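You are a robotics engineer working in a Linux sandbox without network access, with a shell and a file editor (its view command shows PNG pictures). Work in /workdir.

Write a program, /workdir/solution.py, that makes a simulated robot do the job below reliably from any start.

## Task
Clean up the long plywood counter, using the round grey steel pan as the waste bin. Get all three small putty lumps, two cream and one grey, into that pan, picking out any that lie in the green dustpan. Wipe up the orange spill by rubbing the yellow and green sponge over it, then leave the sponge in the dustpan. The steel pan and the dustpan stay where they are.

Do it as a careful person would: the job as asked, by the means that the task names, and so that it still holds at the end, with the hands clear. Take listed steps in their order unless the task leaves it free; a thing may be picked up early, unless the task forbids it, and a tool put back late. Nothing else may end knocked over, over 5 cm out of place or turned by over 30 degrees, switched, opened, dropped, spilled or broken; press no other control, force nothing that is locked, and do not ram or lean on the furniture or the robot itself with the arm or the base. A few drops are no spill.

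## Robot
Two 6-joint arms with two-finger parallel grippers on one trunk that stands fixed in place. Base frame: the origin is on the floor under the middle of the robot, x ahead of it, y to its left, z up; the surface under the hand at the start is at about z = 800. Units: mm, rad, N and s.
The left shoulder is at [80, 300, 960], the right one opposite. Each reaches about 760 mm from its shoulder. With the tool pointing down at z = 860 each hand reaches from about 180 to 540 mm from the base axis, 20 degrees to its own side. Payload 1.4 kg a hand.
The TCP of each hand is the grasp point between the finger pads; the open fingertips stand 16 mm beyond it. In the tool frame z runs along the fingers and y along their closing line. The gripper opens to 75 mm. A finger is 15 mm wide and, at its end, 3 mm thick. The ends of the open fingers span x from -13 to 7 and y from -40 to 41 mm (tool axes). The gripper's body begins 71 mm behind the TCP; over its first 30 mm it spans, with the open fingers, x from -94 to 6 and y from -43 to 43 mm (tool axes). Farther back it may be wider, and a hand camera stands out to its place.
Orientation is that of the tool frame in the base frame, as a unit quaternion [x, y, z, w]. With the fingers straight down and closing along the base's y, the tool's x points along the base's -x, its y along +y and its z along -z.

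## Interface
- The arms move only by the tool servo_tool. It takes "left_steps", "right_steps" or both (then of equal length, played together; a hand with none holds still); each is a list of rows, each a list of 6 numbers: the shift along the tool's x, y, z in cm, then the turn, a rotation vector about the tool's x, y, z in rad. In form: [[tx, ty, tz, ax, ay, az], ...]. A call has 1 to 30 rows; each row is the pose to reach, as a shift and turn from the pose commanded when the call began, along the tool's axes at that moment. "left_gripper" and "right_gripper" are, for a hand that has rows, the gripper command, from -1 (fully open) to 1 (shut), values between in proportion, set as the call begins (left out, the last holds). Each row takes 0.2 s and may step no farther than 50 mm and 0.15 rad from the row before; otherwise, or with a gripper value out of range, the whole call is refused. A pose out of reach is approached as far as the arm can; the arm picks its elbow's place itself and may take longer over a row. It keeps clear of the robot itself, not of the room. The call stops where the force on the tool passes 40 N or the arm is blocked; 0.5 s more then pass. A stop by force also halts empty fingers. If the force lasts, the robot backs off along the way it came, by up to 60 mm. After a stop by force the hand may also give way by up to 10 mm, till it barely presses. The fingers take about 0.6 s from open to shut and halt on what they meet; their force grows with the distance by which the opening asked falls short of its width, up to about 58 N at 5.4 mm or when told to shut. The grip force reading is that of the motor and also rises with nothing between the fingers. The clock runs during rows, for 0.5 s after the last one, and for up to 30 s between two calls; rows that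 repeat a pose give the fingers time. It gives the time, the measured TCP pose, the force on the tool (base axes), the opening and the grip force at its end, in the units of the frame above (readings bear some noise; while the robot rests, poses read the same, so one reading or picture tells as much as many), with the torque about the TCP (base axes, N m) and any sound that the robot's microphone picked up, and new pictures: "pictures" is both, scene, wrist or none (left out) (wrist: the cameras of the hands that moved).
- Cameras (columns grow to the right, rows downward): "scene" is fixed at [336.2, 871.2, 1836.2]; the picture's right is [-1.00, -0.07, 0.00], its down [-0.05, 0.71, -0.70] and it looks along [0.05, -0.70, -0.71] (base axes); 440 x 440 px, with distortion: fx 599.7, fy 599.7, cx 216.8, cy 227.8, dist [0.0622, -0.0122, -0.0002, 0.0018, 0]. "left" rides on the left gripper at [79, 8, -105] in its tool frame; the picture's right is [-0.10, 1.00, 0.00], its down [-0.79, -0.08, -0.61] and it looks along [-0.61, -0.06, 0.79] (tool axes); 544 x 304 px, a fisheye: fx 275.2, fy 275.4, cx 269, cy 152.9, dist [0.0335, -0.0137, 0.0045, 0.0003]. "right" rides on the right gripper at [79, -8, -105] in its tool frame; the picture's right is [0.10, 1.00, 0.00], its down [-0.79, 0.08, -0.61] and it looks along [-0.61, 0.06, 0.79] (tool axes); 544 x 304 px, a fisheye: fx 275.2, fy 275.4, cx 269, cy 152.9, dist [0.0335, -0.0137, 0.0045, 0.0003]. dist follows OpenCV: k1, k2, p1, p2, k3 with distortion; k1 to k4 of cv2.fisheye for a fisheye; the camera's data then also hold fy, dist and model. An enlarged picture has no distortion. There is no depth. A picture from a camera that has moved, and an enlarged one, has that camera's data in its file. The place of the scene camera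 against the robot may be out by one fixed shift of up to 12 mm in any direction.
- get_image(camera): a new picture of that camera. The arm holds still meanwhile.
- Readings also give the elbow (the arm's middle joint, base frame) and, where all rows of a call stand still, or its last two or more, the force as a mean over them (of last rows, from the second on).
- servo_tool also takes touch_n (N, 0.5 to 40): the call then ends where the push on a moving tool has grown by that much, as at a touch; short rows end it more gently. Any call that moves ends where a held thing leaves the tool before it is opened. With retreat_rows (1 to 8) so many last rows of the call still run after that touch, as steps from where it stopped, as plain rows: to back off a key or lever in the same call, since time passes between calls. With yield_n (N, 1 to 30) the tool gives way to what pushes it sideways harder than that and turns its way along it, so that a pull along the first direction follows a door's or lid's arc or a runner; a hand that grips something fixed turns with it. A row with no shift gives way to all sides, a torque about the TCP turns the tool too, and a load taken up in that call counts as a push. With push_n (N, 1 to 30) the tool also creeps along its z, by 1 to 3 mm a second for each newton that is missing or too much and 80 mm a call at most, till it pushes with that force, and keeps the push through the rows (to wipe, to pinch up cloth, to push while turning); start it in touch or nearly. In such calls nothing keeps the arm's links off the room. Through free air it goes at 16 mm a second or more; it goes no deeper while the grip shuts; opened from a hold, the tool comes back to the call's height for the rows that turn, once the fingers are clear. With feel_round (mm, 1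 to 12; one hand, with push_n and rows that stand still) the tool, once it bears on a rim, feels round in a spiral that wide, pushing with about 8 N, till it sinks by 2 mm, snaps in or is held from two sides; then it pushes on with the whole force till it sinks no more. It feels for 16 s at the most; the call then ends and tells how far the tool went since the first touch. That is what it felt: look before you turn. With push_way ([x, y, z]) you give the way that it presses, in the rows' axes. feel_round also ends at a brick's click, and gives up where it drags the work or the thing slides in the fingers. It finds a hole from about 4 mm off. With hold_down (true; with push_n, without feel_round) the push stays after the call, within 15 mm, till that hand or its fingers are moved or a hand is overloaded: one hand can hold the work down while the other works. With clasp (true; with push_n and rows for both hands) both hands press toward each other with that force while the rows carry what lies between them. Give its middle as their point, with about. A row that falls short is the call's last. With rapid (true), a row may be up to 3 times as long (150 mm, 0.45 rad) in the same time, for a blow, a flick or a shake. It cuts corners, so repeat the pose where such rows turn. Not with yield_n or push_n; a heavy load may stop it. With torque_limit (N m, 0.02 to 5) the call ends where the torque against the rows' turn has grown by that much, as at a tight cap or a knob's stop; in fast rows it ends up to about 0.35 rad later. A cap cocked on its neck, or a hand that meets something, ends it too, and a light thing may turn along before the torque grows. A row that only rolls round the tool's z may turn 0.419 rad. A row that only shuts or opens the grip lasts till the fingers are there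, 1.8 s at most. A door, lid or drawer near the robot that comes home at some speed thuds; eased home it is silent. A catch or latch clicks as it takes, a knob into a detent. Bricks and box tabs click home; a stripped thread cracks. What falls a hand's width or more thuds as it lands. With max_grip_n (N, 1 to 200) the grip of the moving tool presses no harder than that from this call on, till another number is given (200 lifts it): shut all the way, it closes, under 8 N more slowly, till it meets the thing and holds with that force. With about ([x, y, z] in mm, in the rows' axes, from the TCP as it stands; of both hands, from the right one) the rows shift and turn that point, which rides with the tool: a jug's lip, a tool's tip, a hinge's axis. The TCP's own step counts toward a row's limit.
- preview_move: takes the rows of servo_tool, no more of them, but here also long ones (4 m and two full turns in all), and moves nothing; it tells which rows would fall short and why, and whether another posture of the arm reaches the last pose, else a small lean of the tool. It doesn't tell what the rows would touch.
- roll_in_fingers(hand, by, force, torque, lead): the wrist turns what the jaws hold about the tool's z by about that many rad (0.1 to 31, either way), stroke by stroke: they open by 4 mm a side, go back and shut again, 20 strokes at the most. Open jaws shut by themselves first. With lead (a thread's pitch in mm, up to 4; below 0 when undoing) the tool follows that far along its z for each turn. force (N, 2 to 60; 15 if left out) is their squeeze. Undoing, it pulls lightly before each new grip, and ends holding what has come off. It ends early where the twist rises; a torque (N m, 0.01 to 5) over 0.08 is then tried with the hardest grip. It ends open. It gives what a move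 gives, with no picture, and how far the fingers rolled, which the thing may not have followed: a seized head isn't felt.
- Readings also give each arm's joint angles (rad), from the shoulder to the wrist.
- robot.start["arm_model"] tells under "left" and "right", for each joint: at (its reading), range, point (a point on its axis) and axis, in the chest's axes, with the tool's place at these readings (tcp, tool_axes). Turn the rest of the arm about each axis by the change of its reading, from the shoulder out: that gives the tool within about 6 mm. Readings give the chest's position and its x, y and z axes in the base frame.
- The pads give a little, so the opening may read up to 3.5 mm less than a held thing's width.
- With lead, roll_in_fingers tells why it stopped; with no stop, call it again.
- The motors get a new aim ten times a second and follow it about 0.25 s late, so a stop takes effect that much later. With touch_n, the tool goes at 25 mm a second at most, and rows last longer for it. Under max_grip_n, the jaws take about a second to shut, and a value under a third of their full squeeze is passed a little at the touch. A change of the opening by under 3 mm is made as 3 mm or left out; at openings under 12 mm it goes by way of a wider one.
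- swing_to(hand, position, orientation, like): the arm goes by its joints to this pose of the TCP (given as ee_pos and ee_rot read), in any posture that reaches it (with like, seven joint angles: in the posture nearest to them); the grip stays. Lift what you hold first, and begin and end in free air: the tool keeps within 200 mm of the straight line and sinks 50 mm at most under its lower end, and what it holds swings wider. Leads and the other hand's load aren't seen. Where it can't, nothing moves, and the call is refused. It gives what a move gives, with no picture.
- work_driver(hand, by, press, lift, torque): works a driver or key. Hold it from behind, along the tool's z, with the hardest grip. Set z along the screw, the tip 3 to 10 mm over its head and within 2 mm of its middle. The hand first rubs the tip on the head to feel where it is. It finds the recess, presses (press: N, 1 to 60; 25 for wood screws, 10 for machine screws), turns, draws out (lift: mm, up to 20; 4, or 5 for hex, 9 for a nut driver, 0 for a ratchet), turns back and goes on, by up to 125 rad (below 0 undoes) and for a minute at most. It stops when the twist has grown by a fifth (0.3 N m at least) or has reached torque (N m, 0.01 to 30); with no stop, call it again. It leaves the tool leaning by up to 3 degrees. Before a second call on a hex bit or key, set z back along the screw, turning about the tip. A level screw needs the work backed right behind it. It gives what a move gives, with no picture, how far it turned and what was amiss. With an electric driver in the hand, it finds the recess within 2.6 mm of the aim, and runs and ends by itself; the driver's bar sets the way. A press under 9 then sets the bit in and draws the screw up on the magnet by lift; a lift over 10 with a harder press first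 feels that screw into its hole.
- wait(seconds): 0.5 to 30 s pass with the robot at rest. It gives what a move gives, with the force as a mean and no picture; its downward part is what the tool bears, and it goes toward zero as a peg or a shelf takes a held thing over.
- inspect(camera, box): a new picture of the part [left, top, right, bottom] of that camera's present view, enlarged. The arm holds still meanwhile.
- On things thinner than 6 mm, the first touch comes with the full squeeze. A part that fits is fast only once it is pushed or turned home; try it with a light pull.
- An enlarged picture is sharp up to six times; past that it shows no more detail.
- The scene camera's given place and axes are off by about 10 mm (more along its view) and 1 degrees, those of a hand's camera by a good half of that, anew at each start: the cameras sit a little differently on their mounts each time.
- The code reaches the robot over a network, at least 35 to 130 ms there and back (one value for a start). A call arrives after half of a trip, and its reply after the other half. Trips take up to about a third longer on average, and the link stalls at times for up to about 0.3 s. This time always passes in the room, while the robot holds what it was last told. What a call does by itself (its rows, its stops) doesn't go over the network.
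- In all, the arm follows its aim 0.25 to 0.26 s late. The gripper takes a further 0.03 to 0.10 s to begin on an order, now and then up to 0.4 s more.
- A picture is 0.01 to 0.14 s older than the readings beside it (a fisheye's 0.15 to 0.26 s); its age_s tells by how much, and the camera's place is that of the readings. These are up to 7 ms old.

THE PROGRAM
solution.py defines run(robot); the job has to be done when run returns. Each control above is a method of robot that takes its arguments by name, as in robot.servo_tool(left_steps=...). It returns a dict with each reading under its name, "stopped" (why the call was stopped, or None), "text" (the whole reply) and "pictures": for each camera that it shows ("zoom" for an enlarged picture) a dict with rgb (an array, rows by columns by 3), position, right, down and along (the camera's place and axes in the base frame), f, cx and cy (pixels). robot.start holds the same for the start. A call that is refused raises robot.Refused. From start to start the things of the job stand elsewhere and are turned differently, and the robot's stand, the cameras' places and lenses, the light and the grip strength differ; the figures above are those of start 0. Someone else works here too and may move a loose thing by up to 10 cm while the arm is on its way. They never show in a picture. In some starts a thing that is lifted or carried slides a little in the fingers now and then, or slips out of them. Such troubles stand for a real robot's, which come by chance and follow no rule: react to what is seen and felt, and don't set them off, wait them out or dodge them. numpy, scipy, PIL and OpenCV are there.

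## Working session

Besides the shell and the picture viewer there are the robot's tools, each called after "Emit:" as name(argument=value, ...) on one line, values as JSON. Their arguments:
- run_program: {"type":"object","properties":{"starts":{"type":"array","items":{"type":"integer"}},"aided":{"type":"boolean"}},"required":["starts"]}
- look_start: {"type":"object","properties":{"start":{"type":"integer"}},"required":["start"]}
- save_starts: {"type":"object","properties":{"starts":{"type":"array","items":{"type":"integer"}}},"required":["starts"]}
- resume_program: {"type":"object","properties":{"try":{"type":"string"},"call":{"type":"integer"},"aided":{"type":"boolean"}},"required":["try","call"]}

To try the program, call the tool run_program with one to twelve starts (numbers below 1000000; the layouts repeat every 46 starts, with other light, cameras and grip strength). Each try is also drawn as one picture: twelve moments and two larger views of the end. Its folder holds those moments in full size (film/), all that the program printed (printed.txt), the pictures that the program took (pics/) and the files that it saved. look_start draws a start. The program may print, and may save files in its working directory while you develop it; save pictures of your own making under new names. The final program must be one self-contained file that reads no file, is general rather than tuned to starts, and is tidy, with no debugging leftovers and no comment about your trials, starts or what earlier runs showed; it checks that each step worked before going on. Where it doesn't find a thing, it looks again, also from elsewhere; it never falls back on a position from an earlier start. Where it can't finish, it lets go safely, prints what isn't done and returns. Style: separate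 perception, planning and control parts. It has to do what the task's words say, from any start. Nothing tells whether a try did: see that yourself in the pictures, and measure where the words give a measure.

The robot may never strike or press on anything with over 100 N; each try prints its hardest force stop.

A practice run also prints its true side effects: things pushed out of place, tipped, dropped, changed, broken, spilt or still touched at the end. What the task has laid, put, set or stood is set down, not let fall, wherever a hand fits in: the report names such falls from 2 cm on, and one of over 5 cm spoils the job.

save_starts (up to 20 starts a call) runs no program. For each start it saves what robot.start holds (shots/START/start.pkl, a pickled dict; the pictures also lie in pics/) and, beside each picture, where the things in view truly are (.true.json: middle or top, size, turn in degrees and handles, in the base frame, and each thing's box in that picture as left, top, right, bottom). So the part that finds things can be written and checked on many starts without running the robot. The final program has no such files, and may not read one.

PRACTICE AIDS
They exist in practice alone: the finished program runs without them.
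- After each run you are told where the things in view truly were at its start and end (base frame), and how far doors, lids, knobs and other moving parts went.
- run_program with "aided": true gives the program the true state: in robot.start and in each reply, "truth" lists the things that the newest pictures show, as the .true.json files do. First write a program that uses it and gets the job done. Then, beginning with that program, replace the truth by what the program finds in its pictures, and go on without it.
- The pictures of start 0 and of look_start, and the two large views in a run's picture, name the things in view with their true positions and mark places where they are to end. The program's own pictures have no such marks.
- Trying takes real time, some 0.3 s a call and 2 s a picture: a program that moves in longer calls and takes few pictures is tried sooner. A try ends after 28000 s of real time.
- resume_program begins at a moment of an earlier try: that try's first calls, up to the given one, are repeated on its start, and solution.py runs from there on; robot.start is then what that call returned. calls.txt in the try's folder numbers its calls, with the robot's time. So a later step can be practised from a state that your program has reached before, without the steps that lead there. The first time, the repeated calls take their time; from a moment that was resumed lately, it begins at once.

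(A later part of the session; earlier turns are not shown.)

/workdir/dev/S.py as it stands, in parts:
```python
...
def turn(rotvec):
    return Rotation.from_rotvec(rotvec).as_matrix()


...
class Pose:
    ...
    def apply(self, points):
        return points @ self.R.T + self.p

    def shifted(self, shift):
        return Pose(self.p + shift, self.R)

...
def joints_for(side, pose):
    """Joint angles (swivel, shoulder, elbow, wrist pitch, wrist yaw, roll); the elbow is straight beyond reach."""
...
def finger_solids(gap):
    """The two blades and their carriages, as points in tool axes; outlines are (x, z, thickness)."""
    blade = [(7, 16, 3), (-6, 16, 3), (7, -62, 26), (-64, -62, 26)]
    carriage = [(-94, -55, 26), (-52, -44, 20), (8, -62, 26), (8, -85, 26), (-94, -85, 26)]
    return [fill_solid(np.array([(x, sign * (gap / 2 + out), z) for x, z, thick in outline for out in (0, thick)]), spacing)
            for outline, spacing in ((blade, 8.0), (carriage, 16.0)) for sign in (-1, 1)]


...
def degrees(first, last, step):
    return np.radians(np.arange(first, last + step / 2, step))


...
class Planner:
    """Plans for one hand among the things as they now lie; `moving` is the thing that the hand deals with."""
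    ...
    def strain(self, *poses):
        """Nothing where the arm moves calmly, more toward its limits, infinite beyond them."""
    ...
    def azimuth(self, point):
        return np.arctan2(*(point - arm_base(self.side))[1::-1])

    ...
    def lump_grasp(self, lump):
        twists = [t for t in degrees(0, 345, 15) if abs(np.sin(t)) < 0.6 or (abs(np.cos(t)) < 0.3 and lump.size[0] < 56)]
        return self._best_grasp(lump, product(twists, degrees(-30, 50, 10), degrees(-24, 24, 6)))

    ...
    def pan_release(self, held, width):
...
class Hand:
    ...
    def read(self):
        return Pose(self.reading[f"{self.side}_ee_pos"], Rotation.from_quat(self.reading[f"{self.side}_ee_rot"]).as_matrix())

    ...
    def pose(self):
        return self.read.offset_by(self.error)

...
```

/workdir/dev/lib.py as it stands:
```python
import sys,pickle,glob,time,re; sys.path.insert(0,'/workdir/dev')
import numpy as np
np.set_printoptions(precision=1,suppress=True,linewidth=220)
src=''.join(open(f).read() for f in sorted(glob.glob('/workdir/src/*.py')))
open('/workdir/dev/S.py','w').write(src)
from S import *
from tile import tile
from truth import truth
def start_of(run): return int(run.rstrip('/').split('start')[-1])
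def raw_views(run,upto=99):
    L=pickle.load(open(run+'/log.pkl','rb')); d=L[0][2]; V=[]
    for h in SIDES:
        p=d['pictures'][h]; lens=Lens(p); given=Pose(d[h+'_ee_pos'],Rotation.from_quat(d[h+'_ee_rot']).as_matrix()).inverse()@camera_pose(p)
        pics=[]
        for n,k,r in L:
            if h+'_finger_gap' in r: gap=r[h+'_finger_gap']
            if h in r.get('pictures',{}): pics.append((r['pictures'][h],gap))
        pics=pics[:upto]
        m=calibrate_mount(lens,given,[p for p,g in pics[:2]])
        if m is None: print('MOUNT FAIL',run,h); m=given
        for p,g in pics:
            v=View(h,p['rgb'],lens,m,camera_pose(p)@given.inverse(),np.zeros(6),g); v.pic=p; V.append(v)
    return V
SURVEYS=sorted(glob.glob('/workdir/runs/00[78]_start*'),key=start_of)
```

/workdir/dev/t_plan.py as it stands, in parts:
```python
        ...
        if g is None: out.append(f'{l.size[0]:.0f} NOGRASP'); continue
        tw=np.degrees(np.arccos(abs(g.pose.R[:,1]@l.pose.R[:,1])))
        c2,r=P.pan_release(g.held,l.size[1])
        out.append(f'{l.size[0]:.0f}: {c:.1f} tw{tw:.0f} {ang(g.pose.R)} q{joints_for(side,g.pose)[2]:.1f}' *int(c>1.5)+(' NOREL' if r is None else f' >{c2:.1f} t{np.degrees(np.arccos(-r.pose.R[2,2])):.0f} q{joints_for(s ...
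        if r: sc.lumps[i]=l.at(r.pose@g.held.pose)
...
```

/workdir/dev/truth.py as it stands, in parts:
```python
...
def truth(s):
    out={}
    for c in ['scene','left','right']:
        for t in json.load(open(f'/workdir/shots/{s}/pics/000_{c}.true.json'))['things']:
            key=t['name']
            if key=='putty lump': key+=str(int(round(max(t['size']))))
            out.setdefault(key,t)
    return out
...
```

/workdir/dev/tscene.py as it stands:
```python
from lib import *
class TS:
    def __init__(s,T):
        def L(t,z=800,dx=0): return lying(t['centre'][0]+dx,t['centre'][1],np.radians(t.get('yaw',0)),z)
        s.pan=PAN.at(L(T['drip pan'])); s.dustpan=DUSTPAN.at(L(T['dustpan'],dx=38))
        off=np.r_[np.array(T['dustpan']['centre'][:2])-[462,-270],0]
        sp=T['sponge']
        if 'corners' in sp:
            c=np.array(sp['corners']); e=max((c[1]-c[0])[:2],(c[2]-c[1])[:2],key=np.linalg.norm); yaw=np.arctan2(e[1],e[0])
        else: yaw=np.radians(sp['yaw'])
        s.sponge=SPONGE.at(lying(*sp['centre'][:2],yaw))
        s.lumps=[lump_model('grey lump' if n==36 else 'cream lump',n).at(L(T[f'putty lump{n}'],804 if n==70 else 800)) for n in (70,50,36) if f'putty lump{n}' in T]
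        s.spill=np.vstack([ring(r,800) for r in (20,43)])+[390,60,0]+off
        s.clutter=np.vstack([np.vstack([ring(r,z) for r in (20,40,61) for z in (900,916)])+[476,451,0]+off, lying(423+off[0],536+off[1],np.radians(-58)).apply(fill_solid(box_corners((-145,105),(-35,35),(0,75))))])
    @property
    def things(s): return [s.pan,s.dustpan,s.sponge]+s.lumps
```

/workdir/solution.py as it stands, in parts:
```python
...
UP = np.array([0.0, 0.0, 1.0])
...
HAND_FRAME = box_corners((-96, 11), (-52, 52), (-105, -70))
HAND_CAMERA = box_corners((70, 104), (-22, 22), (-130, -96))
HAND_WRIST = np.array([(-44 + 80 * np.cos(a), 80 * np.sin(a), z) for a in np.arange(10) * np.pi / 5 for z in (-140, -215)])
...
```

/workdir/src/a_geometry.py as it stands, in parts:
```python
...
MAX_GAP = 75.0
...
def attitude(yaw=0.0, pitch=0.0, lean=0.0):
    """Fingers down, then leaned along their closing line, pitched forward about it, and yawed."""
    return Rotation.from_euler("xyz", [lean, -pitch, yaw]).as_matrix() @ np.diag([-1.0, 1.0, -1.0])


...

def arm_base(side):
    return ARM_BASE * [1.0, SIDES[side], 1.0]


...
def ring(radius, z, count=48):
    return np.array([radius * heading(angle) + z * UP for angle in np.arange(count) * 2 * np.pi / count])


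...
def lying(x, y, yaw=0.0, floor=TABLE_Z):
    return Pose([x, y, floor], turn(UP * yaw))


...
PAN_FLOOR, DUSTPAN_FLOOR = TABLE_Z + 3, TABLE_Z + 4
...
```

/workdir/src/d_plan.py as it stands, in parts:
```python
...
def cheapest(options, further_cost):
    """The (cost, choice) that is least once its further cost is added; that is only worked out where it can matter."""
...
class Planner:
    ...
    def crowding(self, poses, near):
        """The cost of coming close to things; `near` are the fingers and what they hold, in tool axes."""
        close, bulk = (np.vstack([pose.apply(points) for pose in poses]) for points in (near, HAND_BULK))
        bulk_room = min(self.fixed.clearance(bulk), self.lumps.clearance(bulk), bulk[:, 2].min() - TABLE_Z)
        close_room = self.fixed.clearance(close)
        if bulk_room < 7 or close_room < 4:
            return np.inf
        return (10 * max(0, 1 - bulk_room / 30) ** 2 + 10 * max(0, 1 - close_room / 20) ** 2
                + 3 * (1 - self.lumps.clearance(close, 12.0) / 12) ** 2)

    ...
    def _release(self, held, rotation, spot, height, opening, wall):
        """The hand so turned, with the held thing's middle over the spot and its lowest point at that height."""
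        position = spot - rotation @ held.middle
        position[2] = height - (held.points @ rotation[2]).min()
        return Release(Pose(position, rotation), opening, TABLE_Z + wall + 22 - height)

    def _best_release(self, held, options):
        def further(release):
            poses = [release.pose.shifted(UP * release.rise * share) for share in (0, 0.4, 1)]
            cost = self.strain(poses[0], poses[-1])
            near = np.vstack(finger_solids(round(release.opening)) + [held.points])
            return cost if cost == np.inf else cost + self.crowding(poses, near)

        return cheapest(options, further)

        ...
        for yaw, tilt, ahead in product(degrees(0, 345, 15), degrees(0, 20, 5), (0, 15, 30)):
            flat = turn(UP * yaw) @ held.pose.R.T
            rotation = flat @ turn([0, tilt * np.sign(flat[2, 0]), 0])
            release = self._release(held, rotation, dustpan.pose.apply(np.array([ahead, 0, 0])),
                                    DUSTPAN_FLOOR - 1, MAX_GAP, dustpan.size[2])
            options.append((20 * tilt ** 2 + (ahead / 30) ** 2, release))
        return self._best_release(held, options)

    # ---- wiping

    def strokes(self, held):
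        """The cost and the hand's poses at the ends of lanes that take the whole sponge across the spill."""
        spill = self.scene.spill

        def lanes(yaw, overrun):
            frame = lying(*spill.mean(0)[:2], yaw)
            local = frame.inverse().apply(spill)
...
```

```bash
cd /workdir; cat > dev/t_plan2.py <<'E'
from tscene import *
for s in map(int,sys.argv[1:]):
    sc=TS(truth(s)); print(s,'pan',sc.pan.pose.p)
    for i,l in enumerate(list(sc.lumps)):
        side='right' if l.pose.p[1]<0 else 'left'; P=Planner(side,np.zeros(6),sc,l)
        c,g=P.lump_grasp(l); t=time.time(); c2,r=P.pan_release(g.held,l.size[1]); t=time.time()-t
        if r is None: print('  none'); continue
        poses=[r.pose.shifted(UP*r.rise*k) for k in (0,.4,1)]
        def cl(pts): 
            W=np.vstack([p.apply(pts) for p in poses]); d=P.fixed.tree.query(W)[0]; k=d.argmin(); return f'{d[k]:.0f}@{pts[k%len(pts)]} z{W[:,2].min()-800:.0f}'
        F=finger_solids(round(r.opening))
        print(f'  {t:.1f}s {l.size[0]:.0f} c{c2:.1f} strain {P.strain(poses[0],poses[2]):.1f} q {np.degrees(joints_for(side,r.pose))} spot {turn(-UP*P.azimuth(sc.pan.pose.p))@(r.pose.apply(g.held.middle)-sc.pan.pose.p)} blade {cl(np.vstack(F[:2]))} carr {cl(np.vstack(F[2:]))} lump {cl(g.held.points)[:2]} frame {cl(HAND_FRAME)} cam {cl(HAND_CAMERA)} wr {cl(HAND_WRIST)}')
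        sc.lumps[i]=l.at(r.pose@g.held.pose)
E
python3 dev/t_plan2.py 0 13 43 34
```

```text
0 pan [617.  20. 800.]
  3.8s 70 c2.8 strain 1.1 q [29.9 62.2 53.3 15.5  0.  -0. ] spot [16.  -0.  36.6] blade 20@[  7.  -45.7 -40.7] z25 carr 25@[  8.  52. -62.] z76 lump 25 frame 28@[ 11.  52. -70.] z79 cam 33@[ 104.   22. -130.] z25 wr 68@[  21.    0. -130.] z110
  5.5s 50 c5.2 strain 0.4 q [-26.7  58.1  59.2  20.7  -0.    0. ] spot [ 0.  0. 25.] blade 15@[  7.   40.7 -40.7] z16 carr 22@[  8.  47. -62.] z73 lump 40 frame 26@[ 11.   22.3 -70. ] z77 cam 49@[  28.     8.8 -104.4] z34 wr 75@[  21.    0. -130.] z115
  5.7s 36 c5.0 strain 0.4 q [-26.7  58.   59.4  20.5  -0.    0. ] spot [ 0.   0.  25.2] blade 16@[  7.   38.3 -47.8] z16 carr 22@[  8. -43. -62.] z73 lump 49 frame 26@[ 11.  -22.3 -70. ] z77 cam 49@[  28.     8.8 -104.4] z34 wr 75@[  21.    0. -130.] z115
13 pan [682.  -7. 800.]
  3.7s 70 c10.6 strain 2.4 q [ 25.3  68.   45.1  10.9  -0.1 -19.9] spot [  8.  -13.9  45.9] blade 11@[  7.   49.6 -54.9] z28 carr 13@[  8.  52. -62.] z63 lump 31 frame 17@[ 11.  52. -70.] z65 cam 15@[ 104.  -22. -130.] z16 wr 72@[  16.1   24.9 -130. ] z103
  3.3s 50 c14.2 strain 1.8 q [-26.3  67.5  47.3   9.3   0.   -0. ] spot [ 0.   0.  36.8] blade 12@[  7.   40.7 -40.7] z28 carr 20@[  8. -21. -62.] z70 lump 44 frame 22@[ 11.    7.4 -70. ] z72 cam 49@[  28.    -8.8 -104.4] z10 wr 74@[  21.    0. -130.] z98
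  3.5s 36 c14.5 strain 5.1 q [-26.3  69.2  39.7  22.1   0.   -0. ] spot [-16.    0.   34.3] blade 9@[  7.   33.5 -33.6] z25 carr 25@[  8. -17. -62.] z75 lump 36 frame 31@[ 11.    7.4 -70. ] z78 cam 63@[  28.    -8.8 -104.4] z25 wr 88@[  21.    0. -130.] z110
43 pan [700.   9. 800.]
  2.8s 70 c10.1 strain 2.7 q [25.8 68.  44.3 11.7  0.  -0. ] spot [-16.   -0.   46.9] blade 11@[  7.  -40.2 -26.5] z36 carr 30@[  8. -26. -62.] z79 lump 23 frame 34@[ 11.   -7.4 -70. ] z81 cam 31@[ 104.   22. -130.] z18 wr 91@[  21.    0. -130.] z106
  3.1s 50 c17.8 strain 4.1 q [-24.4  71.5  39.6  12.9  -0.1   0. ] spot [ 0.   0.  31.9] blade 10@[  7.   40.7 -40.7] z26 carr 18@[  8. -21. -62.] z69 lump 41 frame 20@[ 11.    7.4 -70. ] z71 cam 48@[  28.    -8.8 -104.4] z8 wr 74@[  21.    0. -130.] z96
  3.1s 36 c17.6 strain 1.9 q [-27.4  69.7  45.5   8.8   2.4  38.4] spot [ 0.   0.  31.4] blade 4@[  7.  -38.3 -47.8] z15 carr 8@[  8. -30. -62.] z46 lump 49 frame 14@[ 11.  -22.3 -70. ] z43 cam 48@[  28.    -8.8 -104.4] z15 wr 74@[  16.1  -24.9 -130. ] z86
34 pan [699.   3. 800.]
  none
  3.3s 50 c16.6 strain 4.9 q [-24.9  72.5  37.7  13.8   0.   -0. ] spot [ 0.   0.  33.8] blade 10@[  7.  -42.3 -47.8] z25 carr 17@[  8. -21. -62.] z68 lump 42 frame 19@[ 11.    7.4 -70. ] z70 cam 25@[ 70. -22. -96.] z8 wr 71@[  16.1  -24.9 -130. ] z95
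  3.6s 36 c17.9 strain 2.1 q [-27.9  70.4  44.6   9.1   2.4  38.4] spot [-0.   0.  28.7] blade 4@[  7.  -35.9 -40.7] z13 carr 8@[  8. -17. -62.] z44 lump 47 frame 13@[ 11.  -22.3 -70. ] z42 cam 48@[  28.    -8.8 -104.4] z13 wr 55@[   2.  -46. -130.] z84
```

```bash
cd /workdir; python3 - <<'E'
s=open('src/a_geometry.py').read()
s=s.replace('''def arm_base(side):''','''def descend(cost, start, steps, halvings=3):
    """Pattern search: the (cost, values) of a local minimum near the start."""
    values, steps = np.array(start, float), np.array(steps, float)
    least = cost(values)
    for _ in range(halvings + 1):
        for _ in range(12):
            before = values
            for move in np.vstack([np.diag(steps), -np.diag(steps)])[np.r_[steps, steps] > 0]:
                trial = cost(values + move)
                if trial < least:
                    least, values = trial, values + move
            if values is before:
                break
        steps /= 2
    return least, values


def arm_base(side):''')
open('src/a_geometry.py','w').write(s)
s=open('src/d_plan.py').read()
i=s.index('    def _best_release'); j=s.index('    # ---- wiping')
s=s[:i]+'''    def _release_cost(self, held, release):
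        poses = [release.pose.shifted(UP * release.rise * share) for share in (0, 0.4, 1)]
        cost = self.strain(poses[0], poses[-1])
        if cost == np.inf:
            return cost
        return cost + self.crowding(poses, np.vstack(finger_solids(round(release.opening)) + [held.points]))

    def pan_release(self, held, width):
        """Choices are the tool's outward tilt and roll, the spot in the pan and the lump's height over the floor."""
        pan = self.scene.pan
        frame = lying(*pan.pose.p[:2], self.azimuth(pan.pose.p))

        def release(tilt, roll, x, y, fall):
            rotation = frame.R @ attitude(0, tilt) @ turn(UP * roll)
            return self._release(held, rotation, frame.apply(np.array([x, y, 0])), PAN_FLOOR + fall, width + 14, pan.size[2])

        def plain(tilt, roll, x, y, fall):
            return 1.5 * tilt ** 2 + 0.1 * roll ** 2 + (fall / 11) ** 2 if 0 <= fall <= 30 and np.hypot(x, y) < 40 else np.inf

        def further(choice):
            return self._release_cost(held, release(*choice))

        seeds = [(tilt, roll, x, y, fall) for tilt, roll in product(degrees(0, 66, 6), degrees(-80, 80, 40))
                 if self.strain(release(tilt, roll, -20, 0, 0).pose) < np.inf
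                 for (x, y, _), fall in product([np.zeros(3), *ring(24, 0, 6)], (4, 16, 28))]
        cost, seed = cheapest([(plain(*seed), seed) for seed in seeds], further)
        if seed is None:
            return cost, None
        cost, choice = descend(lambda choice: plain(*choice) + further(choice), seed, (0.05, 0.3, 8, 8, 4), 2)
        return cost, release(*choice)

    def dustpan_release(self, held):
        """The sponge flat on the floor, or with its near end a little raised where the hand needs the room."""
        dustpan, options = self.scene.dustpan, []
        for yaw, tilt, ahead in product(degrees(0, 345, 15), degrees(0, 20, 5), (0, 15, 30)):
            flat = turn(UP * yaw) @ held.pose.R.T
            rotation = flat @ turn([0, tilt * np.sign(flat[2, 0]), 0])
            release = self._release(held, rotation, dustpan.pose.apply(np.array([ahead, 0, 0])),
                                    DUSTPAN_FLOOR, MAX_GAP, dustpan.size[2])
            options.append((20 * tilt ** 2 + (ahead / 30) ** 2, release))
        return cheapest(options, lambda release: self._release_cost(held, release))

'''+s[j:]
s=s.replace('''        return (10 * max(0, 1 - bulk_room / 30) ** 2 + 10 * max(0, 1 - close_room / 20) ** 2
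''','''        return (14 * max(0, 1 - bulk_room / 26) ** 2 + 16 * max(0, 1 - close_room / 18) ** 2
''')
open('src/d_plan.py','w').write(s)
E
sed -i 's/np.arccos(abs(g.pose.R\[:,1\]@l.pose.R\[:,1\]))/np.arccos(min(1,abs(g.pose.R[:,1]@l.pose.R[:,1])))/; s/int(c2>1.5)/int(c2>4)/' dev/t_plan.py
python3 dev/t_plan2.py 0 34 43; timeout 550 python3 dev/t_plan.py
```

```text
0 pan [617.  20. 800.]
  0.7s 70 c2.2 strain 0.4 q [29.9 59.3 59.1 12.1  0.  -0. ] spot [ 8.  -0.  36.7] blade 17@[  7.  -45.7 -40.7] z25 carr 24@[  8.  52. -62.] z75 lump 33 frame 28@[ 11.   22.3 -70. ] z78 cam 26@[ 104.   22. -130.] z24 wr 71@[  21.    0. -130.] z110
  1.0s 50 c4.6 strain 0.1 q [-26.3  56.8  63.1  14.3  -0.3   0.3] spot [ 8.   4.  28.8] blade 16@[  7.   40.7 -40.7] z19 carr 22@[  8.  47. -62.] z73 lump 36 frame 26@[ 11. -52. -70.] z76 cam 42@[ 56.  -17.6 -98.8] z28 wr 71@[  21.    0. -130.] z111
  1.0s 36 c4.4 strain 0.3 q [-26.7  57.9  60.5  18.2   0.   -0. ] spot [ 4.  -0.  25.4] blade 17@[  7.  -38.3 -47.8] z16 carr 21@[  8.  43. -62.] z72 lump 48 frame 25@[ 11.   22.3 -70. ] z75 cam 46@[ 56.  -17.6 -98.8] z30 wr 72@[  21.    0. -130.] z112
34 pan [699.   3. 800.]
  0.7s 70 c17.2 strain 0.2 q [ 26.2  63.7  57.4  -0.4  -0.7 -48.2] spot [-12.  -24.8  50.5] blade 4@[  7.   42.5 -33.6] z25 carr 15@[-22.  49. -53.] z47 lump 9@ frame 30@[ 11.   22.3 -70. ] z50 cam 22@[ 70.  22. -96.] z30 wr 58@[  16.1   24.9 -130. ] z89
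  0.8s 50 c13.1 strain 2.0 q [-24.9  67.   45.3  13.    0.   -0. ] spot [-14.    0.   44.5] blade 14@[  7.   35.2 -26.5] z36 carr 31@[  8.  21. -62.] z80 lump 29 frame 35@[ 11.    7.4 -70. ] z82 cam 35@[ 70. -22. -96.] z21 wr 85@[  16.1  -24.9 -130. ] z109
  0.8s 36 c13.8 strain 1.9 q [-24.9  66.5  45.8  13.7  -0.    0. ] spot [-16.    0.   41.6] blade 14@[  7.   31.2 -26.5] z36 carr 32@[  8. -17. -62.] z81 lump 34 frame 37@[ 11.   -7.4 -70. ] z83 cam 37@[ 70. -22. -96.] z23 wr 87@[  16.1  -24.9 -130. ] z110
43 pan [700.   9. 800.]
  0.5s 70 c8.2 strain 1.5 q [25.8 65.7 48.3  8.9  0.  -0. ] spot [-18.    0.   53.2] blade 15@[  7.  -40.2 -26.5] z42 carr 36@[  8.  26. -62.] z84 lump 22 frame 40@[ 11.   -7.4 -70. ] z85 cam 31@[ 104.   22. -130.] z21 wr 96@[  21.    0. -130.] z110
  0.7s 50 c12.7 strain 1.7 q [-24.4  66.3  46.8  12.2  -0.1   0. ] spot [-14.   -0.   41.7] blade 13@[  7.   35.2 -26.5] z36 carr 31@[  8. -21. -62.] z80 lump 28 frame 35@[ 11.   -7.4 -70. ] z82 cam 66@[  28.    -8.8 -104.4] z21 wr 91@[  21.    0. -130.] z109
  0.7s 36 c15.1 strain 2.8 q [-24.5  68.8  42.1  15.    0.    0. ] spot [-10.    0.   38.7] blade 14@[  7.  -33.5 -33.6] z32 carr 26@[  8. -17. -62.] z77 lump 45 frame 31@[ 11.    7.4 -70. ] z79 cam 61@[  28.    -8.8 -104.4] z19 wr 86@[  21.    0. -130.] z106
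0 | 3+0s |  |  >4.6 t46 q1.1 f12 |  >4.4 t43 q1.1 f9 | S 0.3 y8 p25 l0 w0.1 n2 q1.1 d0.0 y-30 p25 l0
1 | 2+1s |  |  >5.1 t50 q1.0 f12 |  >7.0 t50 q1.0 f18 | S 0.2 y-46 p20 l-0 w0.0 n2 q1.1 d0.0 y-45 p20 l0
2 | 3+0s |  |  |  | S 0.2 y3 p20 l0 w0.0 n2 q1.1 d0.0 y-45 p20 l0
3 | 3+0s |  |  |  >4.7 t46 q1.0 f8 | S 0.0 y-1 p10 l0 w0.0 n2 q1.0 d0.0 y-60 p10 l-0
4 | 3+0s |  |  |  | S 0.2 y94 p20 l0 w0.0 n2 q1.1 d0.0 y30 p20 l0
5 | 3+1s |  |  >4.7 t47 q1.1 f12 |  >5.0 t45 q1.1 f11 | S 0.4 y94 p30 l0 w0.2 n2 q0.9 d1.0 y30 p30 l0
6 | 2+1s |  |  |  >4.4 t45 q1.0 f6 | S 0.0 y49 p10 l0 w0.0 n2 q1.0 d0.0 y-60 p10 l0
7 | 2+1s |  |  |  | S 0.0 y105 p10 l0 w0.0 n2 q1.1 d0.0 y0 p10 l-0
8 | 3+0s |  |  |  | S 0.0 y98 p10 l0 w0.0 n2 q1.1 d0.0 y0 p10 l-0
9 | 3+1s |  |  |  | S 0.1 y74 p15 l-0 w0.0 n2 q1.1 d0.0 y-90 p15 l0
10 | 3+1s |  >5.7 t55 q0.9 f19 | 50: 2.0 tw12 y63 p20 l-12 q1.0 |  | S 0.3 y72 p25 l0 w0.2 n2 q1.1 d0.0 y-30 p25 l0
11 | 3+1s |  |  |  | S 0.2 y-2 p20 l0 w0.0 n2 q1.1 d0.0 y-30 p20 l0
12 | 2+1s |  |  >4.8 t47 q1.1 f12 |  >4.7 t47 q1.0 f10 | S 0.2 y115 p20 l0 w0.8 n2 q0.8 d0.0 y30 p20 l-0
13 | 2+0s |  >9.5 t60 q0.9 f24 |  >10.6 t54 q0.9 f25 |  >11.5 t54 q0.9 f28 | S 0.3 y-7 p25 l-0 w0.1 n2 q1.1 d0.0 y-30 p25 l0
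14 | 3+0s |  |  |  | S 0.3 y86 p25 l0 w0.2 n2 q1.1 d0.0 y-30 p25 l-0
15 | 3+0s |  |  >5.1 t48 q1.0 f12 |  >5.6 t48 q1.0 f14 | S 0.0 y84 p10 l0 w0.0 n2 q1.0 d0.0 y-60 p10 l-0
16 | 2+0s |  |  >5.1 t48 q1.1 f14 |  >6.3 t48 q0.9 f12 | S 0.2 y11 p20 l0 w0.0 n2 q1.1 d0.0 y-45 p20 l0
17 | 2+1s |  |  |  | S 0.1 y105 p15 l0 w0.1 n2 q1.0 d0.0 y0 p15 l0
18 | 2+0s |  |  >5.0 t49 q1.1 f14 |  >5.7 t47 q1.1 f14 | S 0.0 y61 p-0 l0 w0.0 n2 q1.2 d0.0 y-90 p-0 l0
19 | 3+1s |  |  |  | S 4.1 y3 p25 l-8 w0.0 n2 q1.1 d0.0 y-15 p25 l-8
20 | 2+1s |  |  |  | S 0.1 y65 p15 l0 w0.0 n2 q1.1 d0.0 y-90 p15 l0
21 | 3+1s |  |  |  | S 0.3 y49 p25 l0 w0.2 n2 q1.1 d0.0 y-30 p25 l0
22 | 2+1s |  |  >12.9 t53 q0.8 f29 |  >12.2 t54 q0.8 f26 | S 0.2 y89 p20 l0 w0.0 n2 q1.1 d0.0 y30 p20 l0
23 | 3+1s |  |  |  | S 0.2 y16 p20 l0 w0.0 n2 q1.1 d0.0 y-45 p20 l0
24 | 3+0s |  |  |  | S 0.1 y91 p15 l0 w0.1 n2 q1.0 d0.0 y0 p15 l-0
25 | 3+1s |  >6.4 t56 q0.9 f21 |  >7.0 t51 q1.0 f18 |  >8.6 t49 q0.9 f18 | S 0.4 y89 p30 l0 w0.2 n2 q0.9 d1.0 y30 p30 l0
26 | 2+0s |  |  >5.9 t51 q1.0 f17 |  >6.8 t48 q0.9 f14 | S 0.0 y83 p-0 l0 w0.0 n2 q1.2 d0.0 y-90 p-0 l0
27 | 3+0s |  |  >9.2 t52 q1.1 f28 |  >8.3 t51 q0.9 f20 | S 1.1 y-0 p25 l-8 w0.0 n2 q1.2 d0.0 y30 p25 l-8
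28 | 2+0s |  |  |  | S 0.1 y106 p10 l0 w0.0 n2 q1.1 d0.0 y-0 p10 l0
29 | 2+0s |  |  |  >4.1 t44 q1.1 f8 | S 0.3 y22 p20 l-0 w0.0 n2 q1.1 d0.0 y-45 p20 l0
30 | 2+0s |  |  >4.8 t46 q1.1 f12 |  >4.8 t47 q1.1 f10 | S 0.0 y135 p10 l0 w0.0 n2 q1.1 d0.0 y-0 p10 l0
31 | 3+0s |  >7.6 t56 q0.9 f23 |  >6.8 t48 q0.9 f15 |  >6.2 t48 q0.9 f13 | S 0.3 y84 p25 l0 w0.1 n2 q1.1 d0.0 y-30 p25 l0
32 | 2+0s |  >16.9 t55 q0.8 f17 | 50: 1.6 tw6 y39 p40 l-6 q1.0 >13.6 t54 q0.8 f27 |  >13.2 t55 q0.8 f28 | S 0.3 y38 p25 l0 w0.1 n2 q1.1 d0.0 y-30 p25 l0
33 | 3+1s |  |  |  | S 0.2 y119 p20 l-0 w0.0 n2 q1.1 d0.0 y30 p20 l-0
34 | 2+1s |  >17.2 t59 q1.0 f26 |  >13.1 t55 q0.8 f28 |  >13.8 t54 q0.8 f29 | S 0.4 y3 p30 l-0 w0.7 n2 q0.9 d1.0 y-30 p30 l0
35 | 2+0s |  |  >4.8 t45 q1.1 f17 |  >5.5 t47 q1.0 f12 | S 0.2 y11 p20 l0 w0.0 n2 q1.1 d0.0 y-45 p20 l0
36 | 2+1s |  >6.7 t56 q0.9 f20 |  >9.7 t56 q0.9 f25 |  >12.4 t55 q0.9 f28 | S 0.2 y96 p20 l0 w0.8 n2 q0.8 d0.0 y30 p20 l0
37 | 2+1s |  |  >6.9 t49 q0.9 f15 |  >6.6 t49 q0.9 f15 | S 0.0 y19 p10 l0 w0.0 n2 q1.0 d0.0 y-60 p10 l-0
38 | 3+1s |  |  |  | S 0.2 y80 p20 l-0 w0.0 n2 q1.1 d0.0 y-45 p20 l-0
39 | 3+0s |  >6.1 t55 q0.9 f18 |  >6.2 t48 q1.0 f16 |  >5.8 t47 q1.0 f14 | S 0.2 y89 p20 l0 w0.8 n2 q0.8 d0.0 y30 p20 l-0
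40 | 3+1s |  >7.0 t56 q0.9 f22 |  >4.6 t47 q1.0 f8 |  >4.8 t46 q1.0 f8 | S 0.3 y-37 p25 l0 w0.1 n2 q1.1 d0.0 y-30 p25 l0
41 | 3+0s |  |  >8.4 t54 q0.8 f16 |  >10.6 t53 q1.0 f27 | S 0.5 y-21 p25 l0 w0.0 n2 q1.1 d0.0 y-30 p25 l-0
42 | 3+1s |  |  >9.8 t53 q1.0 f29 |  >11.2 t53 q0.8 f24 | S 0.2 y-0 p20 l-0 w0.0 n2 q1.1 d0.0 y-30 p20 l0
43 | 2+0s |  >8.2 t57 q0.8 f23 | 50: 2.0 tw12 y-60 p40 l12 q1.1 >12.7 t55 q0.8 f27 | 36: 1.6 tw90 y-22 p30 l-0 q1.3 >15.1 t54 q0.7 f28 | S 0.3 y69 p25 l-0 w0.1 n2 q1.1 d0.0 y-30 p25 l0
44 | 3+0s |  |  |  | S 0.3 y27 p25 l-0 w0.2 n2 q1.1 d0.0 y-30 p25 l0
45 | 3+0s |  |  |  >4.6 t45 q1.1 f9 | S 0.2 y84 p20 l0 w0.0 n2 q1.1 d0.0 y-45 p20 l-0
```

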